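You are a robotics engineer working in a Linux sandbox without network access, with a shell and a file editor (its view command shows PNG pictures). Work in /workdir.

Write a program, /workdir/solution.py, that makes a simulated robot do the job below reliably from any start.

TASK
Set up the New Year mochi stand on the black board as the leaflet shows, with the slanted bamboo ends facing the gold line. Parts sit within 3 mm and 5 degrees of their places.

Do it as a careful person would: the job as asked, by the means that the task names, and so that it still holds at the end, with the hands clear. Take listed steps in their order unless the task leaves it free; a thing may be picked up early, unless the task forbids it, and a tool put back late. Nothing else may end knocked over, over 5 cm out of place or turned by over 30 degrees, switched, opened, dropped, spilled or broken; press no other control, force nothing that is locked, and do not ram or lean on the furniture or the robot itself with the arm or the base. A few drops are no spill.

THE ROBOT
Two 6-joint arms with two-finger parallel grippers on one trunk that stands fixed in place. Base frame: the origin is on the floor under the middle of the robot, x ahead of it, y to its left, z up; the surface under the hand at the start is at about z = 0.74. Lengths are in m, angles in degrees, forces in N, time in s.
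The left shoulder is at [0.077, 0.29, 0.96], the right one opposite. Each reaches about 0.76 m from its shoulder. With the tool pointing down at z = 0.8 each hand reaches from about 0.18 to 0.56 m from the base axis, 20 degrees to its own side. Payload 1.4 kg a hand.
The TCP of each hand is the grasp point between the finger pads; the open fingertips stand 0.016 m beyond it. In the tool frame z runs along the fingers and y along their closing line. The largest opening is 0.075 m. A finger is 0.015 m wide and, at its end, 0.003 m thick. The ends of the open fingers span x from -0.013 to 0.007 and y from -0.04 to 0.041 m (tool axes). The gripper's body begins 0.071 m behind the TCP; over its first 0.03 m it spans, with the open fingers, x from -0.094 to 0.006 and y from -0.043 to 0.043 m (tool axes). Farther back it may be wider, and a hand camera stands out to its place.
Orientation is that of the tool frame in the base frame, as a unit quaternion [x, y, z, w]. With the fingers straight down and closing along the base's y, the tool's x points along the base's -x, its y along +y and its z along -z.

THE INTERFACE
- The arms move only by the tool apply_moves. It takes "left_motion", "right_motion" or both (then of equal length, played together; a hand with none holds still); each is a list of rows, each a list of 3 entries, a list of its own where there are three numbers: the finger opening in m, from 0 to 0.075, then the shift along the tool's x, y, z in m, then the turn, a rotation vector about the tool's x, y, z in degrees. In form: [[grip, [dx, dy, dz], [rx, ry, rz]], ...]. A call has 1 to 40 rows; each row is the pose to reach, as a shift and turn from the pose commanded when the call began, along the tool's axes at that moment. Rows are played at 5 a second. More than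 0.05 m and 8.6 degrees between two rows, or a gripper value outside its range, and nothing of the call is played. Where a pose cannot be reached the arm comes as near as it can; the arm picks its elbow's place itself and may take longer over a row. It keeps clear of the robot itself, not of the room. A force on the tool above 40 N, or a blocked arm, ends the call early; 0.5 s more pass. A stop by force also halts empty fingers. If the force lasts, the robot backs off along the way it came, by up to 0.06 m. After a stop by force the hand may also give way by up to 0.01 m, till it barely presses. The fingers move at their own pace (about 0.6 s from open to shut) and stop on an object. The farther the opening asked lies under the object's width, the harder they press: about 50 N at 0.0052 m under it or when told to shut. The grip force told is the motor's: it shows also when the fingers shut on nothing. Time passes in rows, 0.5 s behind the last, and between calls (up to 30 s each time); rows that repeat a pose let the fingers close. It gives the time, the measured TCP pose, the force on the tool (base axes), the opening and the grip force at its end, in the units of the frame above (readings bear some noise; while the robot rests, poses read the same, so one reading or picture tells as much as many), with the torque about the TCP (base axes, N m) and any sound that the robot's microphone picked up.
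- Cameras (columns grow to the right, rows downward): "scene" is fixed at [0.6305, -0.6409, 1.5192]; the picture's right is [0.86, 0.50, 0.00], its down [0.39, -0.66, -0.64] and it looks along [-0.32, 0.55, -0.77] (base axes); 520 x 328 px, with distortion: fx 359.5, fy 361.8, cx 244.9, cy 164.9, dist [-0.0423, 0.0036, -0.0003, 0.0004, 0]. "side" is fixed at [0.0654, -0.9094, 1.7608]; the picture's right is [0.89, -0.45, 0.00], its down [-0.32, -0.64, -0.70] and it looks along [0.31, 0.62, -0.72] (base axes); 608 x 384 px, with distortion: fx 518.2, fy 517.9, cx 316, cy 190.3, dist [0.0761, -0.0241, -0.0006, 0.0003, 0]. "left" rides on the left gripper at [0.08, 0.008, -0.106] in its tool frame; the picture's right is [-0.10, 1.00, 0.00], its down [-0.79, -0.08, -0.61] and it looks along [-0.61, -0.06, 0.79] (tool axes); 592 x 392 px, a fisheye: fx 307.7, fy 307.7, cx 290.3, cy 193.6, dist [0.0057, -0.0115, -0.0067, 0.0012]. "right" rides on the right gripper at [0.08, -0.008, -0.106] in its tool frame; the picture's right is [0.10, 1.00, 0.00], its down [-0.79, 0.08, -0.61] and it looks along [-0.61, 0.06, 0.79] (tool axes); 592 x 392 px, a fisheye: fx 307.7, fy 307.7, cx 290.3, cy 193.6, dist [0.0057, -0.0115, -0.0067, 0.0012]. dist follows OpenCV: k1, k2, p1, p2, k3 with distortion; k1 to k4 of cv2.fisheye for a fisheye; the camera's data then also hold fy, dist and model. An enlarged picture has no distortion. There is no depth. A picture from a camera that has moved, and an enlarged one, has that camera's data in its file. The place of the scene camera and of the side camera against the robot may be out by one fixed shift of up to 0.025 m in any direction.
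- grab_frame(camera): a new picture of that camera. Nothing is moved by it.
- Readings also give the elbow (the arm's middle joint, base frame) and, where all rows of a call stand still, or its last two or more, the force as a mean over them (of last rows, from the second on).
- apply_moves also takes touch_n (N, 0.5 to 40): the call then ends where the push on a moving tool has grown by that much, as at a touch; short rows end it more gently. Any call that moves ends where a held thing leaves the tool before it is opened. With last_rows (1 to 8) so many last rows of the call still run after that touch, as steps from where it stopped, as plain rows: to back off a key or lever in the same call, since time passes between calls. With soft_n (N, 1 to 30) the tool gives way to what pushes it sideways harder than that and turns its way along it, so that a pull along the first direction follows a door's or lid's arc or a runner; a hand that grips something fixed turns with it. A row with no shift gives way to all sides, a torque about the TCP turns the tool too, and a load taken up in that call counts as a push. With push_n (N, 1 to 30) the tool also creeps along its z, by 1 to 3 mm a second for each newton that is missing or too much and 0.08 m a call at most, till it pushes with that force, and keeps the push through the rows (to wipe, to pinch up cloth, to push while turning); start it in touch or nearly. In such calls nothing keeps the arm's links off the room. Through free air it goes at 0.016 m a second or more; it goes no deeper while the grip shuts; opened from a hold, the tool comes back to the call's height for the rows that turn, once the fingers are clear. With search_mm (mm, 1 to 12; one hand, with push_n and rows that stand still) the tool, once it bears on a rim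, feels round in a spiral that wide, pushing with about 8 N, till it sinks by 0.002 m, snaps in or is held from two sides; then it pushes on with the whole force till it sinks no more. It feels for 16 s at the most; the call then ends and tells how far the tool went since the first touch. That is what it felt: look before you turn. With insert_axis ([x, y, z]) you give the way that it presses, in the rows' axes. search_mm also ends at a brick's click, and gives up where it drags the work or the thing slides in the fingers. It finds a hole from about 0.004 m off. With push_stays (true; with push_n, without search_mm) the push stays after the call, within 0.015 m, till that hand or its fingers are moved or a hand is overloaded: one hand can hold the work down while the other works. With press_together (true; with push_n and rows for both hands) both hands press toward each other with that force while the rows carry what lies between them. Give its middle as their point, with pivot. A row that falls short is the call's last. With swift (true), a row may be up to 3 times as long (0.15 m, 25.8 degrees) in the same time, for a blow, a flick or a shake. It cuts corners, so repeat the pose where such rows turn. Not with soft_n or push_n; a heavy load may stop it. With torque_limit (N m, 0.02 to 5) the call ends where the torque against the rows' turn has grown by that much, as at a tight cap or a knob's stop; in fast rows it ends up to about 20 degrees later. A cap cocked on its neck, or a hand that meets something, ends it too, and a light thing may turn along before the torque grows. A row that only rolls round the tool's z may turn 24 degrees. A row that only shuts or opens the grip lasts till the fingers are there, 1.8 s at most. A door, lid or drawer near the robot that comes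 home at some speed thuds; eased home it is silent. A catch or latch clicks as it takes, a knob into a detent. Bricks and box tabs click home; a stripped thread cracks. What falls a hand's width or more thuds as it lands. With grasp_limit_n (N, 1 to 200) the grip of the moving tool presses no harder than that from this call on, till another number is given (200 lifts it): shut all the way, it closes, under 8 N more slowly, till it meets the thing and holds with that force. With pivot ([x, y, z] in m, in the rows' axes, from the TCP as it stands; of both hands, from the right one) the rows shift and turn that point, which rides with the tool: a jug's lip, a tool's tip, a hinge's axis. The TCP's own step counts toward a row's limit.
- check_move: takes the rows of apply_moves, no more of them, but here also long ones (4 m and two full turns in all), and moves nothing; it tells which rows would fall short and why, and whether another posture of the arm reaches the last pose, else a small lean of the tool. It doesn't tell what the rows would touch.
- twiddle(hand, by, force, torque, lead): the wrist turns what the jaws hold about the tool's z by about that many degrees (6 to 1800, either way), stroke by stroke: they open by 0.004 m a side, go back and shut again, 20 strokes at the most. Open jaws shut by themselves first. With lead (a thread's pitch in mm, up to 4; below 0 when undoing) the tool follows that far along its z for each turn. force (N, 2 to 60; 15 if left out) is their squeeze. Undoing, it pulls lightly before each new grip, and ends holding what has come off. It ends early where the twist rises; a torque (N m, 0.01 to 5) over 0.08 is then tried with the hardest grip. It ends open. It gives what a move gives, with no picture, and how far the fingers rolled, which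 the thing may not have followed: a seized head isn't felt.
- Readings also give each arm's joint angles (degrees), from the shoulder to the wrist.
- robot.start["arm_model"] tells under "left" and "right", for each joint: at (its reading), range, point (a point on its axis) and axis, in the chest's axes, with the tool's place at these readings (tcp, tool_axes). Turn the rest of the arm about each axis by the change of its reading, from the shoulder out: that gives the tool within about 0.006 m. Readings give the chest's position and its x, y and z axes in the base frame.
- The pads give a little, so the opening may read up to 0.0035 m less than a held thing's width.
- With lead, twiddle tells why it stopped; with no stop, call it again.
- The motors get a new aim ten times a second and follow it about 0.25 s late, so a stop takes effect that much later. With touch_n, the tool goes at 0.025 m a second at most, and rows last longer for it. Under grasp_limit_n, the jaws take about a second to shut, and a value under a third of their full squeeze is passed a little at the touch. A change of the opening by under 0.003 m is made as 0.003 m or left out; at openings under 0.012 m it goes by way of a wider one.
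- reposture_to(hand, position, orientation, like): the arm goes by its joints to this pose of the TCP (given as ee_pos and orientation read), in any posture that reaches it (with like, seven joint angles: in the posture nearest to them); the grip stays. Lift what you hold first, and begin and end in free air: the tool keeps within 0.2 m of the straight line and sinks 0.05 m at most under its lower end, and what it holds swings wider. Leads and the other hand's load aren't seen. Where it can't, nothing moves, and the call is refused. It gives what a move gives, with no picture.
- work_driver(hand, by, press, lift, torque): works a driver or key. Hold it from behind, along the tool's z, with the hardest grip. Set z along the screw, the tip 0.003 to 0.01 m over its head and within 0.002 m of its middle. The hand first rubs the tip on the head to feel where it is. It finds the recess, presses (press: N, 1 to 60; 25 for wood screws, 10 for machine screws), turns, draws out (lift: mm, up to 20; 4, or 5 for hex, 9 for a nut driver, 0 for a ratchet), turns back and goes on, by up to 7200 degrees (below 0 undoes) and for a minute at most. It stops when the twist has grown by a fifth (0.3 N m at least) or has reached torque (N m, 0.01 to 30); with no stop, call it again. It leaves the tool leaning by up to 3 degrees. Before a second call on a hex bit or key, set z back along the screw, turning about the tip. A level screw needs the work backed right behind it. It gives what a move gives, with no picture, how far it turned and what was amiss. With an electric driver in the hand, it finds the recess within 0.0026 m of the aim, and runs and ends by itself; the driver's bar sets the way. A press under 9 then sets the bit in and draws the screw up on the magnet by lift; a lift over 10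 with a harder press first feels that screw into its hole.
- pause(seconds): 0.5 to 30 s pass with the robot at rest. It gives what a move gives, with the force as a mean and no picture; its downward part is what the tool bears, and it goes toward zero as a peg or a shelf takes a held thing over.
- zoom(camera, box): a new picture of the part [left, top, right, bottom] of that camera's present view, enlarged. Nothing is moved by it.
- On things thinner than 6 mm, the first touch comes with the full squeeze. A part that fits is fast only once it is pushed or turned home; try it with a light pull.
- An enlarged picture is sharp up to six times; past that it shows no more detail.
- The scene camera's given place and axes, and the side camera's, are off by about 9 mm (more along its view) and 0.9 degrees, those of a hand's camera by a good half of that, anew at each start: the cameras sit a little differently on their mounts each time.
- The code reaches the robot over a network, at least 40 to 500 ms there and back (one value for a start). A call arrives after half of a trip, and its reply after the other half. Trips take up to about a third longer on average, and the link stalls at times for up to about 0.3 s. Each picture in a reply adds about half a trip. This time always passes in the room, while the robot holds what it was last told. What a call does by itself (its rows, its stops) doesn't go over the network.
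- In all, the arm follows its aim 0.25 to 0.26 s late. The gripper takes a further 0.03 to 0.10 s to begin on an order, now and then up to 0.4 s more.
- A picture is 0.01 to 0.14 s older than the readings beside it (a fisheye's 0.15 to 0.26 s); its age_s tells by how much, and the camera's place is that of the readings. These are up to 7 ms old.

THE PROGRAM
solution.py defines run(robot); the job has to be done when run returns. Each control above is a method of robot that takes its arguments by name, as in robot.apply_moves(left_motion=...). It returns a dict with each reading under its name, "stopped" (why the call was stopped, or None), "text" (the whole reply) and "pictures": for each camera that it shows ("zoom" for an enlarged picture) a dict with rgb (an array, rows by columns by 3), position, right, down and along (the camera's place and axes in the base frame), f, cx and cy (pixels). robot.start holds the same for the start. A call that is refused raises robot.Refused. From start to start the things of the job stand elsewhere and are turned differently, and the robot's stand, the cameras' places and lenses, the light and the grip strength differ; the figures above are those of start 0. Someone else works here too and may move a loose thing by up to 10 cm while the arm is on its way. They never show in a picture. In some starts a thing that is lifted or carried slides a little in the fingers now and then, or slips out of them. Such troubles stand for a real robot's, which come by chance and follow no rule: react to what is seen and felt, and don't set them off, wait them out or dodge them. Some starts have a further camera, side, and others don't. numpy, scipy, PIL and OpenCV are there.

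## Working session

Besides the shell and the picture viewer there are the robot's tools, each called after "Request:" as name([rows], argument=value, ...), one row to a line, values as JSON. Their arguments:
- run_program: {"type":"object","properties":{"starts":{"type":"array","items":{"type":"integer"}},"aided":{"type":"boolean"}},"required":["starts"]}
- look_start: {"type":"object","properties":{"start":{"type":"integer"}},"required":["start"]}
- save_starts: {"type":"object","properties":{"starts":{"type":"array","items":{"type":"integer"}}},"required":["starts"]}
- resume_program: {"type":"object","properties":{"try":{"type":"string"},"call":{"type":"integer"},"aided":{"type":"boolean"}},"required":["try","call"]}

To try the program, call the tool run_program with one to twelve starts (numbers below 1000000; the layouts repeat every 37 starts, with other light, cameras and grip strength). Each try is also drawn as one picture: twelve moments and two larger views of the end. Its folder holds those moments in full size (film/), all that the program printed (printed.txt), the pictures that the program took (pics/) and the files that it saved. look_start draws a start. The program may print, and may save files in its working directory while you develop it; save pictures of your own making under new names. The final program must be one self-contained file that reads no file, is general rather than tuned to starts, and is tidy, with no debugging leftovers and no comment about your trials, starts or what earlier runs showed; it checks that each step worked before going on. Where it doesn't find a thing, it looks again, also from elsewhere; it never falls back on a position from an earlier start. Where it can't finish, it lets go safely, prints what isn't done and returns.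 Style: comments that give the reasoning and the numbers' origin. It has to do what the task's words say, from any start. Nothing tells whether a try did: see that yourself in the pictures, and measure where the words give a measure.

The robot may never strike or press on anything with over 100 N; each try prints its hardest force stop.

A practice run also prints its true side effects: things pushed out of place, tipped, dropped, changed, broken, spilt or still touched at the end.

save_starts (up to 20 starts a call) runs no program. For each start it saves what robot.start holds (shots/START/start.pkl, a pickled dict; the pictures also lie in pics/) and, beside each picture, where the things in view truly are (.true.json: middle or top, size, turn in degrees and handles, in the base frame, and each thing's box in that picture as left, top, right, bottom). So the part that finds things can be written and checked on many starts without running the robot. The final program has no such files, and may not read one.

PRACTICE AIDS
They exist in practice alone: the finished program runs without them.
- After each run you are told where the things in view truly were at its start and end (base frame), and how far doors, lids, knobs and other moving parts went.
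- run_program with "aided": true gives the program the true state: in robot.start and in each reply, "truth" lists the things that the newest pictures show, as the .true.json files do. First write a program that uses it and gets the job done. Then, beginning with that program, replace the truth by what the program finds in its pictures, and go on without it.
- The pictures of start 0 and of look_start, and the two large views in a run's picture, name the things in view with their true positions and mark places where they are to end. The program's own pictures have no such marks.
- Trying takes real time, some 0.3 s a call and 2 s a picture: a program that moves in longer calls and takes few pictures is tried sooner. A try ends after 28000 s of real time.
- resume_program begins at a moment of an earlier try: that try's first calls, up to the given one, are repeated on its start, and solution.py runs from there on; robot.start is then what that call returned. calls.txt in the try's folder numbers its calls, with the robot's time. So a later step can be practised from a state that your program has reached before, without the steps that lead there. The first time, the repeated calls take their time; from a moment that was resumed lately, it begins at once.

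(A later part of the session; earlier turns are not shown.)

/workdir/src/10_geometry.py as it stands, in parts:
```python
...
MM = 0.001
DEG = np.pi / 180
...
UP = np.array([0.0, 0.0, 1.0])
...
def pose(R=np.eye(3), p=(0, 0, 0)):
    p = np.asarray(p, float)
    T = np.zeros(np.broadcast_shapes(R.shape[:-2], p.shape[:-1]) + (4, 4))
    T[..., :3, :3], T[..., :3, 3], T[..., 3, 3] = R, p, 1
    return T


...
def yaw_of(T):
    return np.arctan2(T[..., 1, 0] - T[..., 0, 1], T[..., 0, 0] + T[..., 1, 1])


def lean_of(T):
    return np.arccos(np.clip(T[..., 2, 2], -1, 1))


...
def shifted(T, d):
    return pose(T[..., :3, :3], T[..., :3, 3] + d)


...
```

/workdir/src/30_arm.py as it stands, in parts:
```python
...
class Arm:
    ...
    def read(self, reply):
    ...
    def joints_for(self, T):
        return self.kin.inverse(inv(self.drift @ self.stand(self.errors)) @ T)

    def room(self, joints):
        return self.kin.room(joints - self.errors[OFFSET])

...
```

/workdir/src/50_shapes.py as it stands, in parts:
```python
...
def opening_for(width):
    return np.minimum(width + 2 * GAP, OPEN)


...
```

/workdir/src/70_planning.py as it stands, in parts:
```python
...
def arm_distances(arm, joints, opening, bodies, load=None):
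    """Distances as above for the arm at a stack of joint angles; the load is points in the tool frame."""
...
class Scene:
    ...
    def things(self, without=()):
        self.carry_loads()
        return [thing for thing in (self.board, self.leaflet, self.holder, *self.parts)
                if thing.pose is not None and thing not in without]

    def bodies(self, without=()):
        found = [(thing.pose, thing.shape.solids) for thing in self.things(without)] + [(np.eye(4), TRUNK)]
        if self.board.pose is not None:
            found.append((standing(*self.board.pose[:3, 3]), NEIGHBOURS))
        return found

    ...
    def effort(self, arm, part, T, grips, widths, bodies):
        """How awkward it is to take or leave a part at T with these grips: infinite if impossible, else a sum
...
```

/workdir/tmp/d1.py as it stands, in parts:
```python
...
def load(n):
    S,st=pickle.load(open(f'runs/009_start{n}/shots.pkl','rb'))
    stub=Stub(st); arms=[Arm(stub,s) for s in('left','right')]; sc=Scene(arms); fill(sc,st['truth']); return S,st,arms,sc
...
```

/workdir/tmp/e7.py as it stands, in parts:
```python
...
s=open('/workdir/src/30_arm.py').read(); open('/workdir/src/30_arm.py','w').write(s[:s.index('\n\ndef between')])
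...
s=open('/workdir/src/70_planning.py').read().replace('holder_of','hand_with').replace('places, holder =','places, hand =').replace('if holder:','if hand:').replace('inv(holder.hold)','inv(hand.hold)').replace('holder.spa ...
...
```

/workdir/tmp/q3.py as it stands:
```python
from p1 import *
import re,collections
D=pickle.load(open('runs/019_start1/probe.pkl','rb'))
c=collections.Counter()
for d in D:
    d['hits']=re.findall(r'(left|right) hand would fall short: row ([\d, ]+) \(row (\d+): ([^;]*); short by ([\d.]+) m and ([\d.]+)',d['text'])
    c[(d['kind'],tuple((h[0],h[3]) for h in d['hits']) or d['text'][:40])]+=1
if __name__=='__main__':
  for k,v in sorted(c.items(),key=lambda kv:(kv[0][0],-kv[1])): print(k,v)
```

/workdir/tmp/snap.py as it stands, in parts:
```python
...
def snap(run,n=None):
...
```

```bash
cd /workdir; awk '/^--- 7[3-9] /,/^--- 80 /' runs/024_start11/calls_text.txt | grep -E "^---|right_gripper_width|right_grasp_force|time_s|right_contact|right_ee_pos|note|NOTE" | cut -c1-200; echo; awk '/^--- 7[89] /,/^--- 84 /' runs/024_start7/calls_text.txt | grep -E "^---|right_gripper_width|right_grasp_force|time_s|right_contact|right_ee_pos" | cut -c1-200
```

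```text
--- 73 zoom camera=right box=[196, 86, 382, 272]
--- 74 apply_moves right_motion=2 rows, last [0.061, 0.0, 0.0, 0.0, 0.0, 0.0, 0.0] grasp_limit_n=3
time_s: 156.0
right_ee_pos: [0.4476, -0.2188, 0.7575]
right_contact_force: [-2.2, 0.0, 0.8]
right_gripper_width: 0.061
right_grasp_force: 0.1
--- 75 apply_moves right_motion=3 rows, last [0.0, 0.0, 0.0, 0.0, 0.0, 0.0, 0.0] grasp_limit_n=3
time_s: 157.8
right_ee_pos: [0.448, -0.219, 0.7576]
right_contact_force: [-2.8, 0.2, 1.0]
right_gripper_width: 0.0504
right_grasp_force: 1.1
--- 76 apply_moves right_motion=2 rows, last [0.0, 0.0, 0.0, 0.0, 0.0, 0.0, 0.0]
time_s: 159.8
right_ee_pos: [0.4486, -0.2186, 0.7575]
right_contact_force: [-2.4, 0.4, 1.1]
right_gripper_width: 0.0406
right_grasp_force: 12.4
--- 77 apply_moves right_motion=2 rows, last [0.0, 0.0, 0.0, 0.0, 0.0, 0.0, 0.0]
time_s: 161.5
right_ee_pos: [0.4489, -0.2185, 0.7575]
right_contact_force: [-2.8, -0.3, 3.0]
right_gripper_width: 0.0384
right_grasp_force: 7.1
--- 78 apply_moves right_motion=2 rows, last [0.0, 0.0, 0.0, 0.0, 0.0, 0.0, 0.0]
time_s: 162.7
right_ee_pos: [0.4491, -0.2185, 0.7576]
right_contact_force: [-4.1, -0.6, 2.0]
right_gripper_width: 0.0385
right_grasp_force: 7.4
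--- 79 apply_moves right_motion=7 rows, last [0.0, -0.0279, -0.0007, -0.0404, 0.2165, -1.4756, -0.1259]
time_s: 164.9
right_ee_pos: [0.4464, -0.2189, 0.7869]
right_contact_force: [0.9, 0.3, -3.4]
right_gripper_width: 0.0385
right_grasp_force: 7.9
--- 80 apply_moves right_motion=17 rows, last [0.0, -0.1324, 0.1865, 0.0275, 10.111, 2.0157, 15.2895]

--- 78 apply_moves right_motion=2 rows, last [0.061, -0.0, -0.0, 0.0, 0.0, 0.0, -0.0] grasp_limit_n=3
time_s: 176.0
right_ee_pos: [0.4122, -0.4398, 0.7609]
right_contact_force: [0.4, 0.1, 1.6]
right_gripper_width: 0.0611
right_grasp_force: 0.0
--- 79 apply_moves right_motion=3 rows, last [0.0, -0.0, -0.0, 0.0, 0.0, 0.0, -0.0] grasp_limit_n=3
time_s: 177.9
right_ee_pos: [0.4122, -0.44, 0.7606]
right_contact_force: [0.2, 0.8, 1.9]
right_gripper_width: 0.0504
right_grasp_force: 2.2
--- 80 apply_moves right_motion=2 rows, last [0.0, -0.0, -0.0, 0.0, 0.0, 0.0, -0.0]
time_s: 179.7
right_ee_pos: [0.4123, -0.4403, 0.7605]
right_contact_force: [0.1, 1.7, 4.3]
right_gripper_width: 0.0416
right_grasp_force: 8.6
--- 81 apply_moves right_motion=2 rows, last [0.0, -0.0, -0.0, 0.0, 0.0, 0.0, -0.0]
time_s: 181.6
right_ee_pos: [0.4124, -0.4405, 0.7604]
right_contact_force: [1.0, 0.7, 3.2]
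right_gripper_width: 0.039
right_grasp_force: 6.3
--- 82 apply_moves right_motion=2 rows, last [0.0, -0.0, -0.0, 0.0, 0.0, 0.0, -0.0]
time_s: 182.9
right_ee_pos: [0.4123, -0.4406, 0.7602]
right_contact_force: [1.0, 0.7, 3.9]
right_gripper_width: 0.039
right_grasp_force: 7.5
--- 83 apply_moves right_motion=7 rows, last [0.0, -0.0245, 0.0162, -0.0495, -2.8501, -1.3303, 0.9765]
time_s: 185.2
right_ee_pos: [0.4151, -0.4413, 0.7908]
right_contact_force: [0.5, 1.0, -4.2]
right_gripper_width: 0.039
right_grasp_force: 7.6
--- 84 apply_moves right_motion=25 rows, last [0.0, 0.3676, 0.0599, -0.1842, -31.0571, 6.6775, -82.0809]
```

```bash
cd /workdir; for d in runs/02[1-4]_start*; do echo $d $(grep -A14 -E "PLAN (large|small|orange)" $d/log.txt | grep -E "^  (grip.* 0.0 ->|await)" | sed -E 's/  grip @[0-9]+ t[0-9]+ 0.0 ->/|/; s/  await @[0-9]+ t[0-9]+/ >/; s/ mm /\//; s/ N//' | tr '\n' ' '); done
```

```text
runs/021_start0 | 51.4/1.7 | 36.4/3.1 | 28.5/6.3
runs/021_start18 | 47.2/9.3 | 52.2/2.0 | 51.6/2.1
runs/021_start2 | 50.7/2.4 | 50.1/1.8 | 49.0/2.4 | 40.5/15.7 | 28.3/6.1
runs/021_start3 | 50.0/7.6
runs/021_start4 | 58.0/2.9 | 49.6/2.7 | 50.2/2.0 | 37.0/3.3 | 36.2/4.0 | 28.4/6.7
runs/021_start5 | 52.5/13.2 | 38.0/2.3 | 28.1/6.7 | 28.4/6.3
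runs/022_start18 | 49.8/4.5 > 49.6/2.9 | 38.2/2.2 > 38.2/1.7 | 28.4/6.6 > 28.4/6.7
runs/022_start2 | 50.7/2.2 > 50.7/2.8 | 42.1/1.9 > 42.1/1.8 > 0.0/0.1 | 37.4/2.3 > 37.4/2.4 | 28.8/3.7 > 28.8/2.6 | 28.7/4.4 > 28.7/4.5
runs/022_start3 | 49.7/5.8 > 49.0/2.5 | 38.2/1.7 > 38.2/2.2 | 28.8/2.7 > 28.8/2.7
runs/022_start4 | 50.0/4.8 > 49.6/2.5 | 51.2/2.1 > 51.2/2.5 | 37.8/2.6 > 37.8/2.6 | 28.4/6.9 > 28.4/7.1
runs/022_start5 | 51.2/1.9 > 51.2/2.1 | 38.0/1.7 > 38.0/1.7 | 28.7/4.6 > 28.7/4.7 > 0.0/42.7
runs/022_start6 | 51.3/1.5 > 47.6/4.8 | 49.1/9.6 > 48.0/4.0 | 49.8/3.1 > 49.8/2.4 | 39.1/1.6 > 39.1/1.6 | 28.2/6.0 > 28.2/6.5 | 28.3/7.1 > 28.3/7.1
runs/022_start7 | 51.7/2.2 > 51.7/1.9 | 50.2/2.3 > 50.2/2.4 | 39.0/3.6 > 39.0/3.3 | 39.3/1.9 > 39.3/2.0 | 28.3/6.8 > 28.3/6.3
runs/022_start8 | 49.6/11.9 > 47.7/3.6 | 40.5/2.4 > 40.5/2.5 > 0.0/2.9 | 36.7/2.8 > 36.7/2.4 | 28.3/6.1 > 28.3/6.3
runs/022_start9 | 51.5/1.1 > 47.4/4.7 | 37.4/3.3 > 37.4/3.4 | 28.5/5.9 > 28.5/5.6
runs/023_start0 | 51.7/2.0 > 48.3/4.2 | 37.9/2.5 > 37.9/2.8 | 28.3/7.4 > 28.3/6.5
runs/023_start16 | 49.7/5.9 > 49.0/3.3 | 37.4/2.8 > 37.4/3.4 | 28.4/4.9 > 28.4/5.6
runs/023_start18 | 49.8/14.2 > 47.2/4.3 | 37.2/2.6 > 37.2/2.8 | 28.8/4.0 > 28.8/4.3 | 28.0/7.7 > 28.0/8.1
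runs/023_start2 | 50.7/1.4 > 50.8/2.1 > 0.0/24.5 | 51.2/2.1 > 51.2/2.0 | 49.6/2.4 > 49.6/2.7 > 38.6/2.2 | 28.4/6.5 > 28.4/6.6
runs/023_start3 | 49.0/9.6 > 47.2/3.6 | 50.0/2.5 > 50.0/2.2 | 35.3/3.7 > 35.3/4.5 | 28.8/3.3 > 28.8/3.5 | 28.4/7.0 > 28.4/6.9 | 28.4/4.4 > 28.4/4.9 | 28.4/6.2 > 28.4/5.4
runs/023_start5 | 49.8/5.3 > 49.5/3.4 | 35.6/3.8 > 35.6/4.0 | 28.4/6.9 > 28.4/6.7 | 28.4/6.0 > 28.4/7.0
runs/023_start8 | 50.9/7.7 > 50.2/2.9 | 41.4/2.0 > 37.0/3.1 | 28.3/6.9 > 28.3/6.9 | 28.5/5.8 > 28.5/5.7
runs/023_start9 | 50.9/1.6 > 50.9/2.1 | 51.8/1.8 > 47.0/5.5 | 36.2/4.5 > 36.2/4.4 | 28.5/6.9 > 28.5/6.3 | 28.8/2.8 > 28.8/3.0
runs/024_start1 | 51.5/10.1 > 49.9/3.0 | 41.1/1.8 > 41.1/2.0 > 36.7/3.8 | 36.9/2.9 > 36.9/2.6 | 28.3/6.5 > 28.3/6.4
runs/024_start10 | 50.5/1.7 > 50.5/1.9 | 39.2/2.7 > 39.2/2.6 > 0.0/42.1 | 36.6/2.4 > 36.6/2.7 | 39.1/1.4 > 39.2/1.6 | 28.3/7.0 > 28.4/6.4
runs/024_start11 | 50.4/1.1 > 38.5/7.4
runs/024_start12 | 49.9/12.4 > 46.3/4.7 | 37.4/3.0 > 37.4/2.9 | 28.6/5.0 > 28.6/4.9
runs/024_start4 | 49.8/4.3 > 49.6/2.6 | 38.0/2.0 > 38.0/2.7 | 37.8/2.7 > 37.8/2.8 | 28.8/4.3 > 28.8/3.9
runs/024_start5 | 50.5/8.5 > 49.5/3.3 | 38.0/1.9 > 38.0/1.7 | 28.1/6.7 > 28.1/7.4
runs/024_start6
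runs/024_start7 | 50.4/2.2 > 39.0/7.5 | 38.5/2.2 > 38.5/2.5 | 36.4/2.4 > 36.4/2.6 | 36.9/1.9 > 36.9/2.5 | 28.9/3.1 > 28.9/2.7 | 28.3/7.6 > 28.3/7.6
```

```bash
cd /workdir; awk '/PLAN posy/{f=1} f' runs/024_start7/log.txt | grep -v -E "^  (board|nudge)" | cut -c1-150 | head -120
```

```text
PLAN posy @250 t486 left cost 1.8 30/55  > 29/41 goal [-19.0, 300.0, -22.0] 
  measure posy @254 t501 q0.82 n547 [3.2 -0.5 2.8 | 0.1 -0.1 0.0] est-truth 3.6 -0.9 z2.7 yaw 0.1 lean 0.1/0
  approach @255 t509 [-0.0 0.7 0.6 | 0.3 -0.3 0.0]
  measure posy @257 t509 q0.86 n428 [-2.5 -0.1 -1.1 | 0.0 0.4 -0.5] est-truth 1.4 -1.0 z1.5 yaw -0.5 lean 0.4/0
  grip @258 t512 0.0 -> 34.8 mm 20.5 N
  measure posy @262 t523 q0.65 n336 [0.0 1.5 0.3 | 0.8 -0.2 0.1] est-truth 0.2 2.4 z2.0 yaw -1.2 lean 0.7/0
  measure posy @265 t526 q0.65 n336 [0.1 0.1 -0.0 | 0.0 0.0 0.1] est-truth 0.4 1.4 z1.6 yaw -0.7 lean 0.4/1
  approach @266 t531 [-2.8 -0.9 -2.2 | -0.0 0.7 0.1]
  SEATED [-3.2 -0.9 1.7 | -0.0 0.7 0.1]
  grip @267 t533 50.0 -> 49.9 mm 0.1 N
  measure posy @270 t537 q0.87 n548 [-3.7 -0.3 0.8 | 0.0 0.4 1.1] est-truth -0.3 3.1 z0.8 yaw -0.2 lean 0.4/0
PLAN posy @270 t537 left cost 0.5 39/46  > 40/58 goal [-0.0, 98.0, -6.0] 
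  measure posy @273 t545 q0.85 n479 [2.5 -2.3 1.1 | -0.1 -0.4 0.1] est-truth 1.9 0.9 z1.9 yaw -0.1 lean 0.1/0
  approach @274 t552 [-0.4 0.3 -0.8 | 0.3 0.3 0.1]
  measure posy @276 t552 q0.80 n347 [0.2 -0.1 -0.5 | -0.5 -0.1 -0.1] est-truth 2.0 1.2 z1.4 yaw -0.2 lean 0.5/0
  grip @277 t556 0.0 -> 34.8 mm 21.2 N
   !! stopped 278 stopped in row 7 (left hand): the held thing left the tool; the commanded pose is now the measured one
  await @280 t561 23.1 mm 20.6 N
  measure posy @284 t566 q0.34 n348 NONE
  watch @285 t574 right face 0.15
  measure posy @289 t574 q0.34 n427 NONE
TROUBLE @289 t574 the posy or its place doesn't show as it should
PLAN posy @290 t580 left cost 0.5 39/60 held > 39/59 goal [0.0, 98.0, -6.0] 
  measure posy @294 t589 q0.27 n279 NONE
  watch @295 t598 right face 0.03
  measure posy @299 t598 q0.34 n490 NONE
TROUBLE @299 t598 the posy or its place doesn't show as it should
PLAN posy @300 t603 left cost 1.7 39/58 held > 39/54 goal [20.0, 321.0, -22.0] 
  measure posy @304 t614 q0.27 n281 NONE
  watch @305 t624 right face 0.80
  measure posy @309 t624 q0.41 n528 NONE
  measure posy @314 t629 q0.38 n533 NONE
  measure posy @319 t634 q0.42 n529 NONE
  approach @320 t640 [18.2 -5.2 27.2 | -1.5 -5.1 -0.8]
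  measure posy @329 t650 q0.30 n522 NONE
  measure posy @334 t655 q0.32 n528 NONE
  approach @335 t662 [19.5 -3.6 27.1 | -2.4 -4.9 -0.1]
  measure posy @344 t672 q0.27 n526 NONE
  measure posy @349 t677 q0.31 n535 NONE
  approach @350 t684 [18.2 -3.6 26.9 | -2.0 -4.4 0.3]
  measure posy @359 t694 q0.31 n526 NONE
  measure posy @364 t699 q0.32 n530 NONE
  approach @365 t706 [19.0 -3.0 27.0 | -1.5 -4.9 -0.2]
TROUBLE @370 t715 the posy won't go into its place
PLAN posy @372 t720 left cost 1.7 39/56 held > 39/54 goal [20.0, 321.0, -22.0] 
  measure posy @376 t731 q0.42 n345 NONE
  watch @377 t740 right face 0.80
  measure posy @381 t740 q0.29 n531 NONE
  measure posy @386 t745 q0.29 n526 NONE
  measure posy @391 t750 q0.28 n525 NONE
  approach @392 t758 [15.1 -3.1 26.3 | -2.2 -3.7 0.3]
  measure posy @401 t767 q0.31 n518 NONE
  measure posy @406 t772 q0.30 n523 NONE
  approach @407 t779 [18.8 -3.7 26.2 | -1.5 -4.6 -0.4]
  measure posy @416 t789 q0.29 n514 NONE
  measure posy @421 t794 q0.26 n521 NONE
  approach @422 t800 [15.5 -3.7 26.2 | -2.1 -4.5 -0.7]
  measure posy @431 t810 q0.25 n515 NONE
  measure posy @436 t815 q0.27 n520 NONE
  approach @437 t822 [19.4 -5.1 26.1 | -1.6 -5.1 -0.7]
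TROUBLE @442 t831 the posy won't go into its place
PLAN posy @444 t836 left cost 1.7 39/56 held > 39/54 goal [20.0, 321.0, -22.0] 
  measure posy @448 t847 q0.49 n340 NONE
  watch @449 t857 right face 0.78
  measure posy @453 t857 q0.25 n510 NONE
  measure posy @458 t862 q0.26 n509 NONE
  measure posy @463 t867 q0.27 n513 NONE
  approach @464 t874 [16.1 -2.7 25.5 | -1.7 -4.5 0.2]
  measure posy @473 t883 q0.27 n508 NONE
  measure posy @478 t888 q0.31 n512 NONE
  approach @479 t896 [17.2 -6.1 25.2 | -3.1 -4.7 -0.4]
  measure posy @488 t905 q0.23 n509 NONE
  measure posy @493 t910 q0.21 n517 NONE
  approach @494 t917 [16.3 -3.2 25.2 | -2.1 -4.3 0.1]
  measure posy @503 t926 q0.22 n512 NONE
  measure posy @508 t931 q0.24 n519 NONE
  approach @509 t938 [17.7 -4.4 25.4 | -1.7 -4.8 -0.4]
TROUBLE @514 t947 the posy won't go into its place
PLAN posy @516 t952 left cost 1.7 39/55 held > 39/54 goal [20.0, 321.0, -22.0] 
  measure posy @520 t963 q0.32 n330 NONE
  watch @521 t972 right face 0.79
  measure posy @525 t972 q0.27 n591 NONE
  measure posy @530 t977 q0.24 n519 NONE
  measure posy @535 t982 q0.27 n568 NONE
  approach @536 t989 [16.4 -2.2 25.2 | -1.5 -4.8 -0.5]
  measure posy @545 t998 q0.27 n567 NONE
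  measure posy @550 t1003 q0.28 n511 NONE
  approach @551 t1010 [18.6 -4.8 25.3 | -2.0 -5.3 -1.0]
  measure posy @560 t1020 q0.27 n554 NONE
  measure posy @565 t1025 q0.23 n535 NONE
  approach @566 t1032 [15.6 -3.7 25.3 | -2.5 -4.7 -0.7]
  measure posy @575 t1041 q0.22 n555 NONE
  measure posy @580 t1046 q0.21 n586 NONE
  approach @581 t1053 [14.8 -7.0 24.4 | -2.8 -4.2 -0.6]
TROUBLE @586 t1062 the posy won't go into its place
  approach @591 t1083 [13.6 4.9 15.6 | 0.6 -3.8 1.3]
  measure posy @598 t1093 q0.24 n251 NONE
  measure posy @601 t1097 q0.18 n294 NONE
  approach @602 t1102 [4.5 0.9 9.4 | 0.9 -1.6 0.2]
  measure posy @609 t1111 q0.34 n103 NONE
  measure posy @612 t1114 q0.35 n94 NONE
  approach @613 t1120 [-2.8 1.5 2.6 | 0.4 0.4 -0.1]
  SEATED [0.6 2.8 4.1 | -0.4 -0.2 -0.0]
  grip @616 t1125 50.0 -> 50.2 mm 0.0 N
END @618 t1134 cpu 84
```

```bash
cd /workdir; awk '/PLAN fan/{f=1} /PLAN posy/{f=0} f' runs/024_start10/log.txt | grep -v -E "^  (board|nudge|approach|watch)" | cut -c1-150 | head -110
```

```text
PLAN fan @177 t300 right cost 0.7 44/26  > 45/14 goal [66.0, 0.0, -16.0] 
  measure fan @180 t309 q0.82 n347 [-0.8 2.4 1.1 | -0.5 -1.1 0.1] est-truth 1.0 -0.0 z-0.9 yaw 0.6 lean 1.3/1
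  measure fan @183 t314 q0.78 n315 [-0.0 -0.2 0.3 | 0.6 -0.0 -0.0] est-truth 0.9 -1.0 z-0.6 yaw 0.5 lean 1.2/1
  grip @186 t318 0.0 -> 2.0 mm 54.3 N
  measure fan @193 t330 q0.75 n397 [1.1 -0.8 3.1 | 0.3 -0.3 0.5] est-truth 0.1 -0.3 z2.7 yaw 0.6 lean 1.0/1
  measure fan @198 t334 q0.75 n388 [-0.4 0.4 0.1 | 0.2 0.2 0.1] est-truth 0.4 -0.3 z2.0 yaw 0.4 lean 0.4/0
  measure fan @205 t344 q0.75 n349 [-0.2 -0.3 -0.4 | -0.4 0.1 -0.3] est-truth 0.3 -0.4 z1.3 yaw -0.3 lean 0.4/0
  SEATED [0.8 0.2 0.5 | -0.4 -0.2 -0.3]
  grip @206 t348 6.5 -> 6.1 mm 0.1 N
  PEEK fan tilt (3, [0.518, -0.048, 0.825])
  grip @208 t350 17.0 -> 17.2 mm 0.1 N
  PEEK fan tilt (3, [0.518, -0.048, 0.825])
  measure fan @214 t353 q0.80 n495 [1.6 0.7 0.6 | 2.6 -0.2 -0.2] est-truth 1.1 -0.1 z3.4 yaw -0.2 lean 2.6/3
  MISPLACED fan 1.10
NOTE steady
  measure fan @218 t368 q0.70 n295 [-1.5 0.1 -0.5 | 0.0 0.3 -0.0] est-truth 0.0 -0.1 z2.9 yaw -0.2 lean 2.7/3
  measure fan @221 t373 q0.74 n299 [0.0 0.5 -0.6 | -0.2 0.0 0.0] est-truth 0.1 0.8 z2.3 yaw -0.2 lean 2.4/3
  grip @224 t379 6.5 -> 6.2 mm 0.1 N
  PEEK fan tilt (3, [0.518, -0.048, 0.825])
  grip @226 t381 17.0 -> 17.2 mm 0.1 N
  PEEK fan tilt (3, [0.518, -0.048, 0.825])
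  measure fan @233 t390 q0.83 n541 [-0.7 1.0 0.4 | 2.7 0.5 0.8] est-truth 0.2 0.3 z3.2 yaw 0.8 lean 2.8/3
  MISPLACED fan 0.91
NOTE steady
  measure fan @237 t402 q0.75 n298 [0.2 2.4 -0.6 | -0.2 -0.3 -1.1] est-truth -0.1 3.0 z2.6 yaw -0.2 lean 2.5/3
  measure fan @240 t407 q0.81 n299 [1.1 -0.2 0.0 | 0.1 -0.1 -0.1] est-truth 0.8 2.6 z2.7 yaw -0.4 lean 2.6/3
  grip @242 t412 6.5 -> 5.8 mm 0.0 N
  PEEK fan tilt (3, [0.518, -0.048, 0.825])
  grip @244 t413 17.0 -> 16.7 mm 0.1 N
  PEEK fan tilt (3, [0.518, -0.048, 0.825])
  measure fan @251 t421 q0.84 n539 [-0.2 0.4 -0.3 | 2.3 0.7 -1.1] est-truth 0.7 0.3 z2.5 yaw -1.1 lean 2.4/3
  MISPLACED fan 0.94
PLAN fan @251 t421 right cost 0.3 47/43  > 45/42 goal [66.0, 0.0, -16.0] 
  measure fan @255 t434 q0.69 n290 [-0.1 0.3 -0.1 | 0.2 -0.5 0.9] est-truth 0.0 0.4 z2.4 yaw -0.3 lean 2.5/3
  measure fan @258 t440 q0.75 n299 [0.2 0.2 -0.2 | -0.0 -0.1 0.0] est-truth 0.1 0.6 z2.2 yaw -0.2 lean 2.4/3
  grip @259 t442 0.0 -> 2.2 mm 54.7 N
  measure fan @266 t451 q0.95 n321 [-0.5 0.3 0.3 | 0.4 0.0 0.3] est-truth -0.6 0.4 z1.2 yaw 0.5 lean 0.5/0
  measure fan @271 t455 q0.94 n314 [-0.0 -0.1 0.1 | -0.0 0.0 0.0] est-truth 0.2 -0.0 z1.7 yaw 0.0 lean 0.1/0
  stir @278 t473 [-0.4 -0.7 -0.0 | 1.0 -0.1 -0.3]
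  measure fan @282 t473 q0.92 n253 [0.0 0.0 0.8 | -0.1 -0.1 -0.0] est-truth -0.2 0.2 z2.4 yaw 0.7 lean 0.9/1
  SEATED [-0.1 1.4 0.6 | 0.9 -0.2 -0.3]
  grip @283 t476 6.5 -> 6.1 mm 0.0 N
  PEEK fan tilt (2, [0.516, -0.044, 0.825])
  grip @285 t478 17.0 -> 17.2 mm 0.0 N
  PEEK fan tilt (3, [0.514, -0.044, 0.825])
  measure fan @291 t481 q0.74 n534 [-0.2 1.0 0.5 | 0.2 -2.1 1.4] est-truth 0.0 0.8 z1.3 yaw 0.4 lean 2.1/2
  MISPLACED fan 1.04
NOTE steady
  measure fan @295 t489 q0.66 n295 [-0.1 0.1 -0.8 | -0.0 0.0 -0.0] est-truth -0.1 1.0 z0.5 yaw 0.4 lean 2.1/2
  measure fan @298 t494 q0.78 n299 [0.2 0.4 -0.4 | -0.2 -0.1 -0.0] est-truth -0.1 1.6 z0.1 yaw 0.3 lean 2.2/2
  grip @300 t499 6.5 -> 6.2 mm 0.1 N
  PEEK fan tilt (1, [0.517, -0.044, 0.825])
  grip @302 t500 17.0 -> 17.2 mm 0.1 N
  PEEK fan tilt (2, [0.516, -0.044, 0.825])
  measure fan @309 t509 q0.74 n534 [-0.3 1.2 0.4 | 0.1 -2.1 -0.4] est-truth -0.1 1.1 z1.2 yaw 0.6 lean 2.1/2
  MISPLACED fan 1.11
NOTE steady
  measure fan @313 t518 q0.66 n297 [0.1 0.0 -0.8 | 0.1 -0.1 -0.1] est-truth -0.1 1.0 z0.4 yaw 0.5 lean 2.1/2
  measure fan @316 t523 q0.79 n300 [0.7 0.4 1.1 | -0.2 0.1 -0.0] est-truth 0.7 1.6 z1.5 yaw 0.4 lean 2.1/2
  grip @320 t530 6.5 -> 6.5 mm 0.1 N
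  PEEK fan tilt (0, [0.518, -0.045, 0.825])
  grip @322 t531 17.0 -> 17.5 mm 0.0 N
  PEEK fan tilt (3, [0.514, -0.045, 0.825])
  measure fan @329 t540 q0.79 n537 [-0.1 0.9 0.4 | 0.1 -2.4 1.1] est-truth -0.4 0.8 z1.2 yaw 0.1 lean 2.4/3
  MISPLACED fan 1.18
PLAN fan @329 t540 right cost 0.3 40/41  > 40/37 goal [66.0, 0.0, -16.0] 
  measure fan @333 t548 q0.74 n297 [0.1 -0.8 -0.2 | 0.3 0.0 -0.0] est-truth -0.3 -0.4 z0.9 yaw 0.0 lean 2.4/3
  measure fan @336 t553 q0.74 n299 [0.1 0.7 -0.8 | -0.4 -0.1 -0.0] est-truth -0.3 0.9 z0.2 yaw 0.0 lean 2.4/3
  grip @339 t558 0.0 -> 2.2 mm 54.6 N
  measure fan @346 t568 q0.95 n320 [-0.6 0.6 0.4 | 0.5 0.1 0.4] est-truth -0.5 0.2 z1.4 yaw 0.4 lean 0.5/0
  measure fan @351 t572 q0.95 n309 [-0.0 0.2 0.2 | 0.1 0.0 -0.1] est-truth -0.5 0.2 z1.6 yaw 0.1 lean 0.2/1
  measure fan @361 t585 q0.94 n251 [-0.1 0.1 0.6 | -0.0 0.0 -0.0] est-truth 0.0 0.9 z1.5 yaw -0.1 lean 0.0/0
  SEATED [-0.0 0.8 0.7 | -0.0 -0.0 -0.2]
  grip @362 t589 6.5 -> 6.1 mm 0.1 N
  PEEK fan tilt (0, [0.518, -0.045, 0.825])
  grip @364 t590 17.0 -> 17.2 mm 0.1 N
  PEEK fan tilt (0, [0.518, -0.045, 0.825])
  measure fan @370 t593 q0.75 n538 [-0.0 0.4 0.6 | 0.1 0.2 -0.3] est-truth 0.3 0.3 z1.4 yaw -0.3 lean 0.2/0
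  MISPLACED fan 0.18
```

```bash
cd /workdir; cat > tmp/f5.py <<'E'
import glob,re,pickle,sys
for d in sorted(glob.glob('runs/02[1-9]_start*')+glob.glob('runs/03*_start*')):
    if len(sys.argv)>1 and d[5:8] not in sys.argv[1].split(','): continue
    L=open(d+'/log.txt').read().split('\n'); out=[]; on=False
    for l in L:
        if l.startswith('PLAN'):
            on='fan' in l and 'handover' not in l
            if on: out.append('\n   PUT '+l.split()[4]+' '+l.split('>')[1].split()[0])
        if l.startswith('NOTE steady'): on=True; out.append('\n   STEADY')
        if l.startswith('INSPECT'): on=False
        if on and 'stir' in l: out.append('stir')
        if on and 'SEATED' in l: out.append(l.strip()[7:])
        m=re.search(r'PEEK fan tilt \((\d+), \[([\d.-]+), ([\d.-]+)',l)
        if m and on: out.append('%s(%d,%d)'%(m[1],(round(float(m[2])*1000)-18+25)%50-25,(round(float(m[3])*1000)-5+25)%50-25))
        if on and 'MISPLACED' in l: out.append('=> '+l.split()[-1])
    print(d[5:],' '.join(out))
E
python3 tmp/f5.py | cut -c1-140
python3 - <<'E'
import glob,json,re,numpy as np
t=[]
for f in glob.glob('/workdir/shots/*/pics/*scene*.true.json')+glob.glob('/workdir/shots/*/*scene*.true.json'):
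    j=json.load(open(f)); j=j if isinstance(j,list) else j.get('things',j)
    d={x['name']:x for x in j}
    if 'paper fan' in d: t.append((d['paper fan'].get('tilt'),))
print(t[:30]); print(d.get('paper fan'))
F=[]
for f in glob.glob('/workdir/runs/02[2-4]_start*/log.txt'):
    for m in re.finditer(r'grip @\d+ t\d+ ([\d.]+) -> ([\d.]+) mm ([\d.]+) N',open(f).read()):
        if float(m[1])>12: F.append((float(m[2])-float(m[1]),float(m[3])))
F=np.array(F); print(len(F),'width err',F[:,0].mean(),F[:,0].std(),F[:,0].min(),F[:,0].max(),'force',np.percentile(F[:,1],[50,90,99,100]))
E
```

```text
021_start0 
   PUT right 40/22 True [1.5 0.0 1.1 | 0.3 -0.1 -0.4] => 1.48 
   PUT right 45/21 True [0.8 0.8 1.1 | 0.3 -0.0 -0.2] => 0.51
021_start18 
021_start2 
   PUT left 60/33 stir False [3.0 -1.7 16.7 | -1.2 -0.5 -0.0] stir False [2.7 -16.4 17.8 | -2.6 -1.8 -1.4] stir True [1.2 -0.8 0.5 | 0.6 -0.
   PUT left 65/29 stir False [6.5 -12.9 17.9 | -2.3 -2.6 -1.7] stir False [4.7 -14.6 17.9 | -2.5 -2.2 -1.6] stir False [1.7 -16.6 17.9 | -2.
   PUT left 66/29 stir False [3.8 -15.9 17.9 | -2.9 -2.6 -2.0] stir False [3.5 -15.2 17.9 | -2.4 -2.5 -1.9] stir False [7.2 -13.8 17.9 | -2.
   PUT right 59/19 stir False [3.8 8.4 18.0 | 2.9 -0.6 0.2] stir True [1.1 0.3 0.8 | 0.5 0.2 -0.2] => 0.52
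021_start3 
021_start4 
   PUT right 0/5 
   PUT right 0/5 True [1.0 -0.1 0.8 | -0.3 -0.3 -0.0] => 2.12 
   PUT right 35/20 stir False [1.4 -0.2 15.6 | 1.1 0.2 -1.0] stir True [1.1 -0.5 0.8 | -0.3 -0.1 -0.1] => 1.26 
   PUT right 35/20 stir True [1.4 -0.2 0.9 | 0.4 -0.1 -0.3] => 0.59
021_start5 
022_start18 
   PUT right 70/21 [1.9 4.6 1.1 | 1.1 -0.6 0.6]
022_start2 
   PUT left 60/32 stir stir stir [0.4 0.8 0.1 | -0.3 -0.1 0.5]
022_start3 
   PUT right 40/38 [-0.1 1.3 1.0 | 1.0 0.8 -0.5]
022_start4 
   PUT right 0/5 [-0.0 0.8 1.0 | -0.1 0.4 -0.0]
022_start5 
022_start6 
022_start7 
   PUT right 40/41 [-0.1 1.7 0.8 | 0.3 -0.3 -0.2]
022_start8 
   PUT right 25/17 [-0.6 2.6 0.6 | 0.6 0.5 -0.6]
022_start9 
   PUT right 40/35 stir [-0.6 -0.1 0.0 | -0.5 -0.2 -0.7]
023_start0 
   PUT right 40/22 stir [1.0 1.0 0.1 | 0.1 -0.2 -0.1] 1(0,0) 2(2,0) => 1.02 
   STEADY 1(-2,0) 1(-2,0) => 0.63
023_start16 
   PUT right 40/37 [0.2 0.0 1.1 | -0.2 -0.0 0.4] 1(-1,0) 1(-1,0) => 0.87 
   STEADY 1(-1,0) 1(-1,0) => 0.33 
   STEADY 2(-2,0) 2(-2,0) => 0.80 
   PUT right 45/41 [0.1 0.7 0.7 | 0.0 0.2 -0.4] 1(1,0) 1(1,0) => 0.52
023_start18 
   PUT right 70/21 [0.7 4.2 0.7 | 1.0 0.1 0.2] 0(0,1) 0(0,1) => 0.40
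023_start2 
   PUT left 60/32 stir stir [0.5 0.5 0.2 | -0.2 0.0 0.7] 2(0,2) 2(0,2) => 1.09 
   STEADY 2(0,2) 2(0,2) => 0.97 
   STEADY 2(0,2) 2(0,2) => 0.95 
   PUT left 65/29 stir [0.8 0.3 0.8 | 0.0 -0.1 0.6] 0(0,0) 0(0,0) => 0.51
023_start3 
   PUT right 40/38 stir [-0.1 1.5 0.9 | 1.1 0.3 -0.0] 0(0,0) 0(0,0) => 0.43
023_start5 
023_start8 
   PUT right 25/17 [0.6 1.1 1.1 | -0.4 -0.1 0.1] 0(0,0) 0(0,0) => 0.58
023_start9 
   PUT right 40/35 [0.2 0.8 0.5 | -0.2 0.1 -0.2] 1(-1,0) 3(-4,0) => 0.33 
   STEADY 0(0,0) 3(-4,0) => 0.14
024_start1 
   PUT left 49/18 stir [0.5 0.5 0.5 | 0.4 -0.4 -0.1] 1(1,0) 1(1,0) => 0.49
024_start10 
   PUT right 45/14 [0.8 0.2 0.5 | -0.4 -0.2 -0.3] 3(0,-3) 3(0,-3) => 1.10 
   STEADY 3(0,-3) 3(0,-3) => 0.91 
   STEADY 3(0,-3) 3(0,-3) => 0.94 
   PUT right 45/42 stir [-0.1 1.4 0.6 | 0.9 -0.2 -0.3] 2(-2,1) 3(-4,1) => 1.04 
   STEADY 1(-1,1) 2(-2,1) => 1.11 
   STEADY 0(0,0) 3(-4,0) => 1.18 
   PUT right 40/37 [-0.0 0.8 0.7 | -0.0 -0.0 -0.2] 0(0,0) 0(0,0) => 0.18
024_start11 
024_start12 
   PUT left 49/19 stir stir [1.1 2.4 0.8 | 0.7 -0.2 0.2] 1(-1,0) 3(-4,0) => 1.51 
   STEADY 1(1,0) 1(1,0) => 0.66
024_start4 
   PUT right 0/6 [0.6 0.8 0.7 | 0.1 0.2 -0.2] 0(1,0) 0(1,0) => 0.50
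024_start5 
   PUT left 80/21 [0.6 -0.1 0.3 | -0.4 -0.6 0.2] 0(0,0) 0(0,0) => 0.14
024_start6 
024_start7 
   PUT right 40/41 [0.0 0.7 0.5 | 0.1 0.2 -0.8] 0(0,0) 0(0,0) => 0.37
[(1,), (1,), (1,), (1,), (1,), (1,), (1,), (1,), (1,), (1,), (1,), (1,), (1,), (1,), (1,), (1,), (1,), (1,), (1,), (1,)]
{'name': 'paper fan', 'centre': [0.583, -0.207, 0.827], 'size': [0.094, 0.004, 0.16], 'yaw': -90.0, 'tilt': 1, 'foot_top_z': [0.747, 0.907], 'box': [281, 219, 295, 258]}
309 width err -0.052103559870550244 0.532476453696661 -2.0 2.6000000000000014 force [0.1 0.1 0.6 2.8]
```

```bash
cd /workdir; cat tmp/snap.py; cat tmp/r1.py; cat tmp/q4.py | head -40; cat tmp/rv.py
```

```text
from p1 import *
def snap(run,n=None):
    S=pickle.load(open(f'/workdir/runs/{run}/snaps.pkl','rb')); S=S[-1] if n is None else [s for s in S if s['n']==n][0]
    st=pickle.load(open(f'/workdir/runs/{run}/views.pkl','rb'))[1]
    job=Job(Stub(st)); sc=job.scene
    for a,d in zip(job.arms,S['arms']):
        a.__dict__.update(d); a.load=None if d['load'] is None else sc.parts[d['load']]
    for t,d in zip((sc.board,sc.leaflet,sc.holder,*sc.parts),S['things']): t.__dict__.update(d)
    return job
from snap import *
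job=snap('022_start5',149); sc=job.scene; p=sc.parts[4]
print(p.pose, [ (o.name,o.pose[:3,3]) for o in sc.parts[5:]], sc.board.pose[:3,3])
tools=p.pose@p.grips
for a in sc.arms:
    c0=sc.effort(a,p,p.pose,p.grips,p.widths,None); c1=sc.effort(a,p,p.pose,p.grips,p.widths,sc.bodies([p]))
    print(a.side,len(c0),np.isfinite(c0).sum(),np.isfinite(c1).sum())
    for g in np.argsort(c0)[:np.isfinite(c0).sum()][:25]:
        T=shifted(tools[g],3*MM*UP); j=a.joints_for(T)
        d=arm_distances(a,j[None],opening_for(p.widths[g]),sc.bodies([p]))[0]
        print(' g',g,'tilt %.0f lean %.0f cost %.1f'%(lean_of(-p.grips[g])/DEG,lean_of(-tools[g])/DEG,c0[g]),c1[g].round(1),'closing z %.2f'%tools[g][2,1],(d/MM).round().astype(int))
print([t.name for t in sc.things([p])])
from q3 import *
sc=scene(1); L,R=sc.arms
for a in (L,R): a.errors=np.zeros(30)
def segs(a,qq):
    T,P,_=a.kin.links(qq)
    return dict(upper=(P[1],P[2]),fore=(P[2],P[3]),wrist=(P[3],P[4]),roll=(P[4],apply(T,np.array([-0.044,0,-0.1]))))
def groups(a,qq,g):
    T=a.kin.forward(qq); S={k:('seg',np.linspace(*v,25)) for k,v in segs(a,qq).items()}
    S['fing']=('sol',np.vstack([apply(T@pose(p=(0,s*g/2,0)),FP[i]) for i,s in enumerate((1,-1))]))
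    S['palm']=('sol',apply(T,PP)); S['cam']=('sol',apply(T,CP)); return S
FP=[np.vstack([s.surface(5*MM) for s in f]) for f in FINGERS]; PP=PALM[0].surface(8*MM); CP=CAMERA[0].surface(8*MM)
from scipy.spatial import cKDTree
def pairs(ql,qr,gl,gr):
    A,B=groups(L,ql,gl),groups(R,qr,gr); out={}
    for b,(_,pb) in B.items():
        t=cKDTree(pb)
        for a,(_,pa) in A.items():
            k=tuple(sorted((a,b))); out[k]=min(out.get(k,9),t.query(pa)[0].min())
    return out
if __name__=='__main__':
  clear=[];hit=[]
  for d in D:
    if d['kind']==2: continue
    H=[h for h in d['hits'] if 'other arm' in h[3]]
    if len(H)!=len(d['hits']): continue
    first=min([int(h[2]) for h in H],default=41)
    if first>8:
        clear.append(pairs(d['PL'][first-2],d['PR'][first-2],d['gl'],d['gr']))
    if 13<first<41: hit.append(pairs(d['PL'][first-1],d['PR'][first-1],d['gl'],d['gr']))
  pickle.dump((clear,hit),open('tmp/ch.pkl','wb'))
  print(len(clear),len(hit))
  for k in sorted(clear[0]):
    v=np.sort([c[k] for c in clear])/MM; print(k,np.round(v[:8]))
import sys; sys.path.insert(0,'/workdir/tmp'); sys.path.insert(0,'/workdir')
from dev import *
_SC={}
class Run:
    def __init__(s,name):
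        s.V,st=pickle.load(open(f'/workdir/runs/{name}/views.pkl','rb')); s.stub=Stub(st)
        s.arms=[Arm(s.stub,x) for x in('left','right')]; s.sc=Scene(s.arms); s.eyes=Eyes(s.stub,s.sc); s.by={v['n']:v for v in s.V}
    def view(s,n):
        d=s.by[n]; a=s.arms[d['side']=='right']; o=a.other; sc=s.sc
        a.q,a.aim,a.width,a.errors,a.drift=d['q'],d['q']+d['lag'],d['opening'],d['errors'],d['drift']; o.q,o.aim,o.width,o.errors=d['other']; o.drift=np.eye(4)
        for t,T in zip((sc.board,sc.leaflet,sc.holder,*sc.parts),d['poses']): t.pose=T
        return s.eyes.update([HandView(d['pic'],a)])[0]
    def part(s,name): return [p for p in s.sc.parts if p.name==name][0]
    def img(s,n,names=(),scale=1):
        v=s.view(n); im=draw(v,[(t.shape,t.pose) for t in s.sc.things() if t.name in names],scale,1); cv2.putText(im,str(n),(5,20),0,.6,(0,255,0),2); return im
TN={'pedestal':('wooden pedestal',0),'dish':('offering dish',0),'large mochi':('large round mochi',0),'small mochi':('small round mochi',0),'orange':('little orange',90),'fan':('paper fan',90),'posy':('bamboo posy',90)}
def truth(R,n,part):
    """true pose (upright) of the part in the scene frame of view n"""
    B=[t for v in R.V for t in v['truth'] or [] if t['name']=='lacquer board'][0]; B=standing(B['centre'][0]-.006,B['centre'][1],.762)
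    G=R.sc.board.pose@inv(B); c=[t for t in R.by[n]['truth'] if t['name']==TN[part.name][0]]
    if not c: return None
    t=min(c,key=lambda t:np.linalg.norm(apply(G,np.array(t['centre']))-part.pose[:3,3]))
    return G@standing(*t['centre'][:2],t['centre'][2]-t['size'][2]/2 if t.get('tilt',0) else t['foot_top_z'][0],(t['yaw']+TN[part.name][1])*DEG)
```

View /workdir/runs/024_start6/film.png

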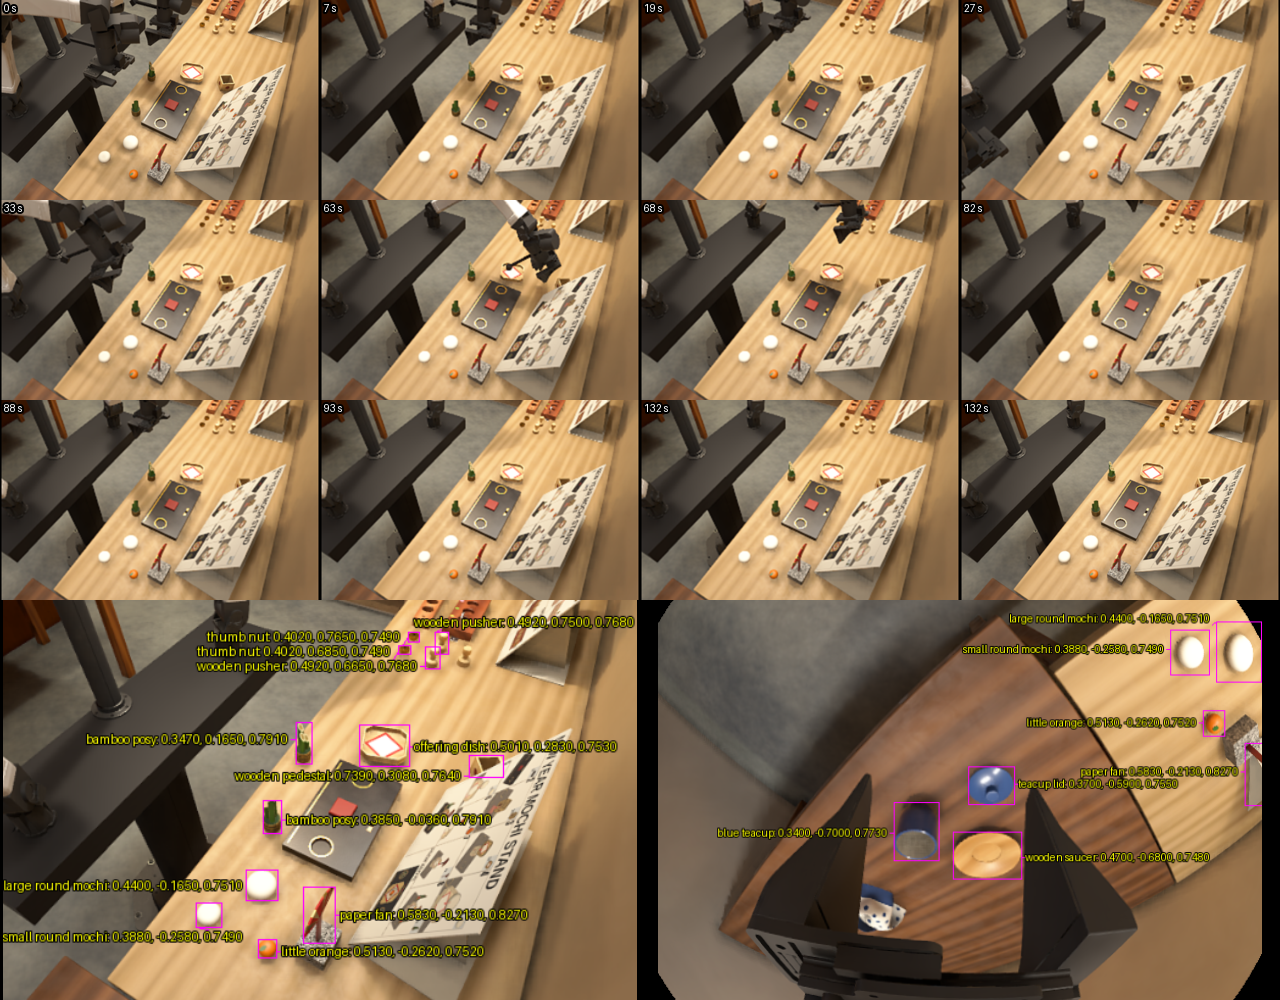

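```bash
cd /workdir; export PYTHONPATH=$PYTHONPATH:/workdir/tmp; cat > tmp/r2.py <<'E'
from snap import *
job=snap(sys.argv[1],int(sys.argv[2])); sc=job.scene; p=sc.parts[int(sys.argv[3])]
print(p.pose[:3,3],yaw_of(p.pose)/DEG,'leaflet',sc.leaflet.pose[:3,3],yaw_of(sc.leaflet.pose)/DEG, sc.board.pose[:3,3])
tools=p.pose@p.grips
print(['table']+[t.name for t in sc.things([p])])
for a in sc.arms:
    c0=sc.effort(a,p,p.pose,p.grips,p.widths,None); c1=sc.effort(a,p,p.pose,p.grips,p.widths,sc.bodies([p]))
    print(a.side,len(c0),np.isfinite(c0).sum(),np.isfinite(c1).sum())
    for g in np.argsort(-a.room(a.joints_for(tools)))[:10]:
        T=shifted(tools[g],3*MM*UP); j=a.joints_for(T)
        d=arm_distances(a,j[None],opening_for(p.widths[g]),sc.bodies([p]))[0]
        print(' g',g,'tilt %.0f head %.0f cost %.1f'%(lean_of(-p.grips[g])/DEG,np.arctan2(-T[1,0],-T[0,0])/DEG,c0[g]),c1[g].round(1),(j/DEG).round(),(d/MM).round().astype(int))
E
python3 tmp/r2.py 024_start6 45 0; grep -c "isn't where it was" runs/02[1-4]_start*/log.txt | grep -v ":0"
```

```text
[0.746 0.299 0.742] 30.103356493095895 leaflet [0.758 0.002 0.74 ] -6.340724259307982 [0.51  0.048 0.762]
['table', 'board', 'leaflet', 'fan holder', 'dish', 'large mochi', 'small mochi', 'orange', 'fan', 'posy', 'posy']
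left 48 2 0
 g 27 tilt 88 head 41 cost 0.6 inf [  9.  85.  61. -53. 129.   2.] [-84  15 -17  40   6  40  40  40  40  40  40  40  40]
 g 26 tilt 60 head 31 cost 0.5 inf [  6.  79.  45.   2. 121.  21.] [-18  -5 -12  40   3  40  40  40  40  40  40  40  40]
 g 41 tilt 70 head -149 cost inf inf [  10.   85.   60.  -30.  127. -164.] [-43  -2 -13  40  -1  40  40  40  40  40  40  40  40]
 g 1 tilt 10 head 30 cost inf inf [ -3.  87. -57. 159.  85.  27.] [40 40 40 40 40 40 40 40 40 40 40 40 40]
 g 6 tilt 20 head 120 cost inf inf [ -7.  88. -57. 142.  71. 114.] [40 40 40 40 40 40 40 40 40 40 40 40 40]
 g 5 tilt 30 head 30 cost inf inf [  2.  86. -57. 125. 105.  29.] [40 40 40 40 40 40 40 40 40 40 40 40 40]
 g 3 tilt 10 head 30 cost inf inf [ -0.  86. -57. 143.  95.  29.] [40 40 40 40 40 40 40 40 40 40 40 40 40]
 g 2 tilt 0 head 30 cost inf inf [ -2.  86. -57. 151.  90.  29.] [40 40 40 40 40 40 40 40 40 40 40 40 40]
 g 14 tilt 0 head -150 cost inf inf [   2.   86.  -57.  152.   90. -148.] [40 40 40 40 40 40 40 40 40 40 40 40 40]
 g 9 tilt 10 head 120 cost inf inf [ -1.  86. -57. 157.  99. 120.] [40 40 40 40 40 40 40 40 40 40 40 40 40]
right 48 0 0
 g 1 tilt 10 head 30 cost inf inf [ 41.  88. -57. 159.  88.  10.] [40 40 40 40 40 40 40 40 40 40 40 40 40]
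 g 2 tilt 0 head 30 cost inf inf [ 41.  87. -57. 150.  90.  11.] [40 40 40 40 40 40 40 40 40 40 40 40 40]
 g 3 tilt 10 head 30 cost inf inf [ 41.  87. -57. 141.  91.  11.] [40 40 40 40 40 40 40 40 40 40 40 40 40]
 g 4 tilt 20 head 30 cost inf inf [ 42.  87. -57. 131.  93.  11.] [40 40 40 40 40 40 40 40 40 40 40 40 40]
 g 6 tilt 20 head 120 cost inf inf [ 47.  89. -57. 155. 109. -72.] [40 40 40 40 40 40 40 40 40 40 40 40 40]
 g 5 tilt 30 head 30 cost inf inf [ 42.  88. -57. 121.  95.  10.] [40 40 40 40 40 40 40 40 40 40 40 40 40]
 g 7 tilt 10 head 120 cost inf inf [ 45.  88. -57. 152.  99. -75.] [40 40 40 40 40 40 40 40 40 40 40 40 40]
 g 8 tilt 0 head 120 cost inf inf [ 44.  87. -57. 150.  90. -76.] [40 40 40 40 40 40 40 40 40 40 40 40 40]
 g 12 tilt 20 head -150 cost inf inf [  43.   89.  -57.  129.   94. -168.] [40 40 40 40 40 40 40 40 40 40 40 40 40]
 g 9 tilt 10 head 120 cost inf inf [ 42.  87. -57. 149.  80. -78.] [40 40 40 40 40 40 40 40 40 40 40 40 40]
runs/021_start4/log.txt:1
runs/022_start18/log.txt:1
runs/022_start8/log.txt:1
runs/023_start2/log.txt:1
runs/023_start5/log.txt:6
runs/023_start8/log.txt:1
runs/023_start9/log.txt:1
runs/024_start6/log.txt:1
```

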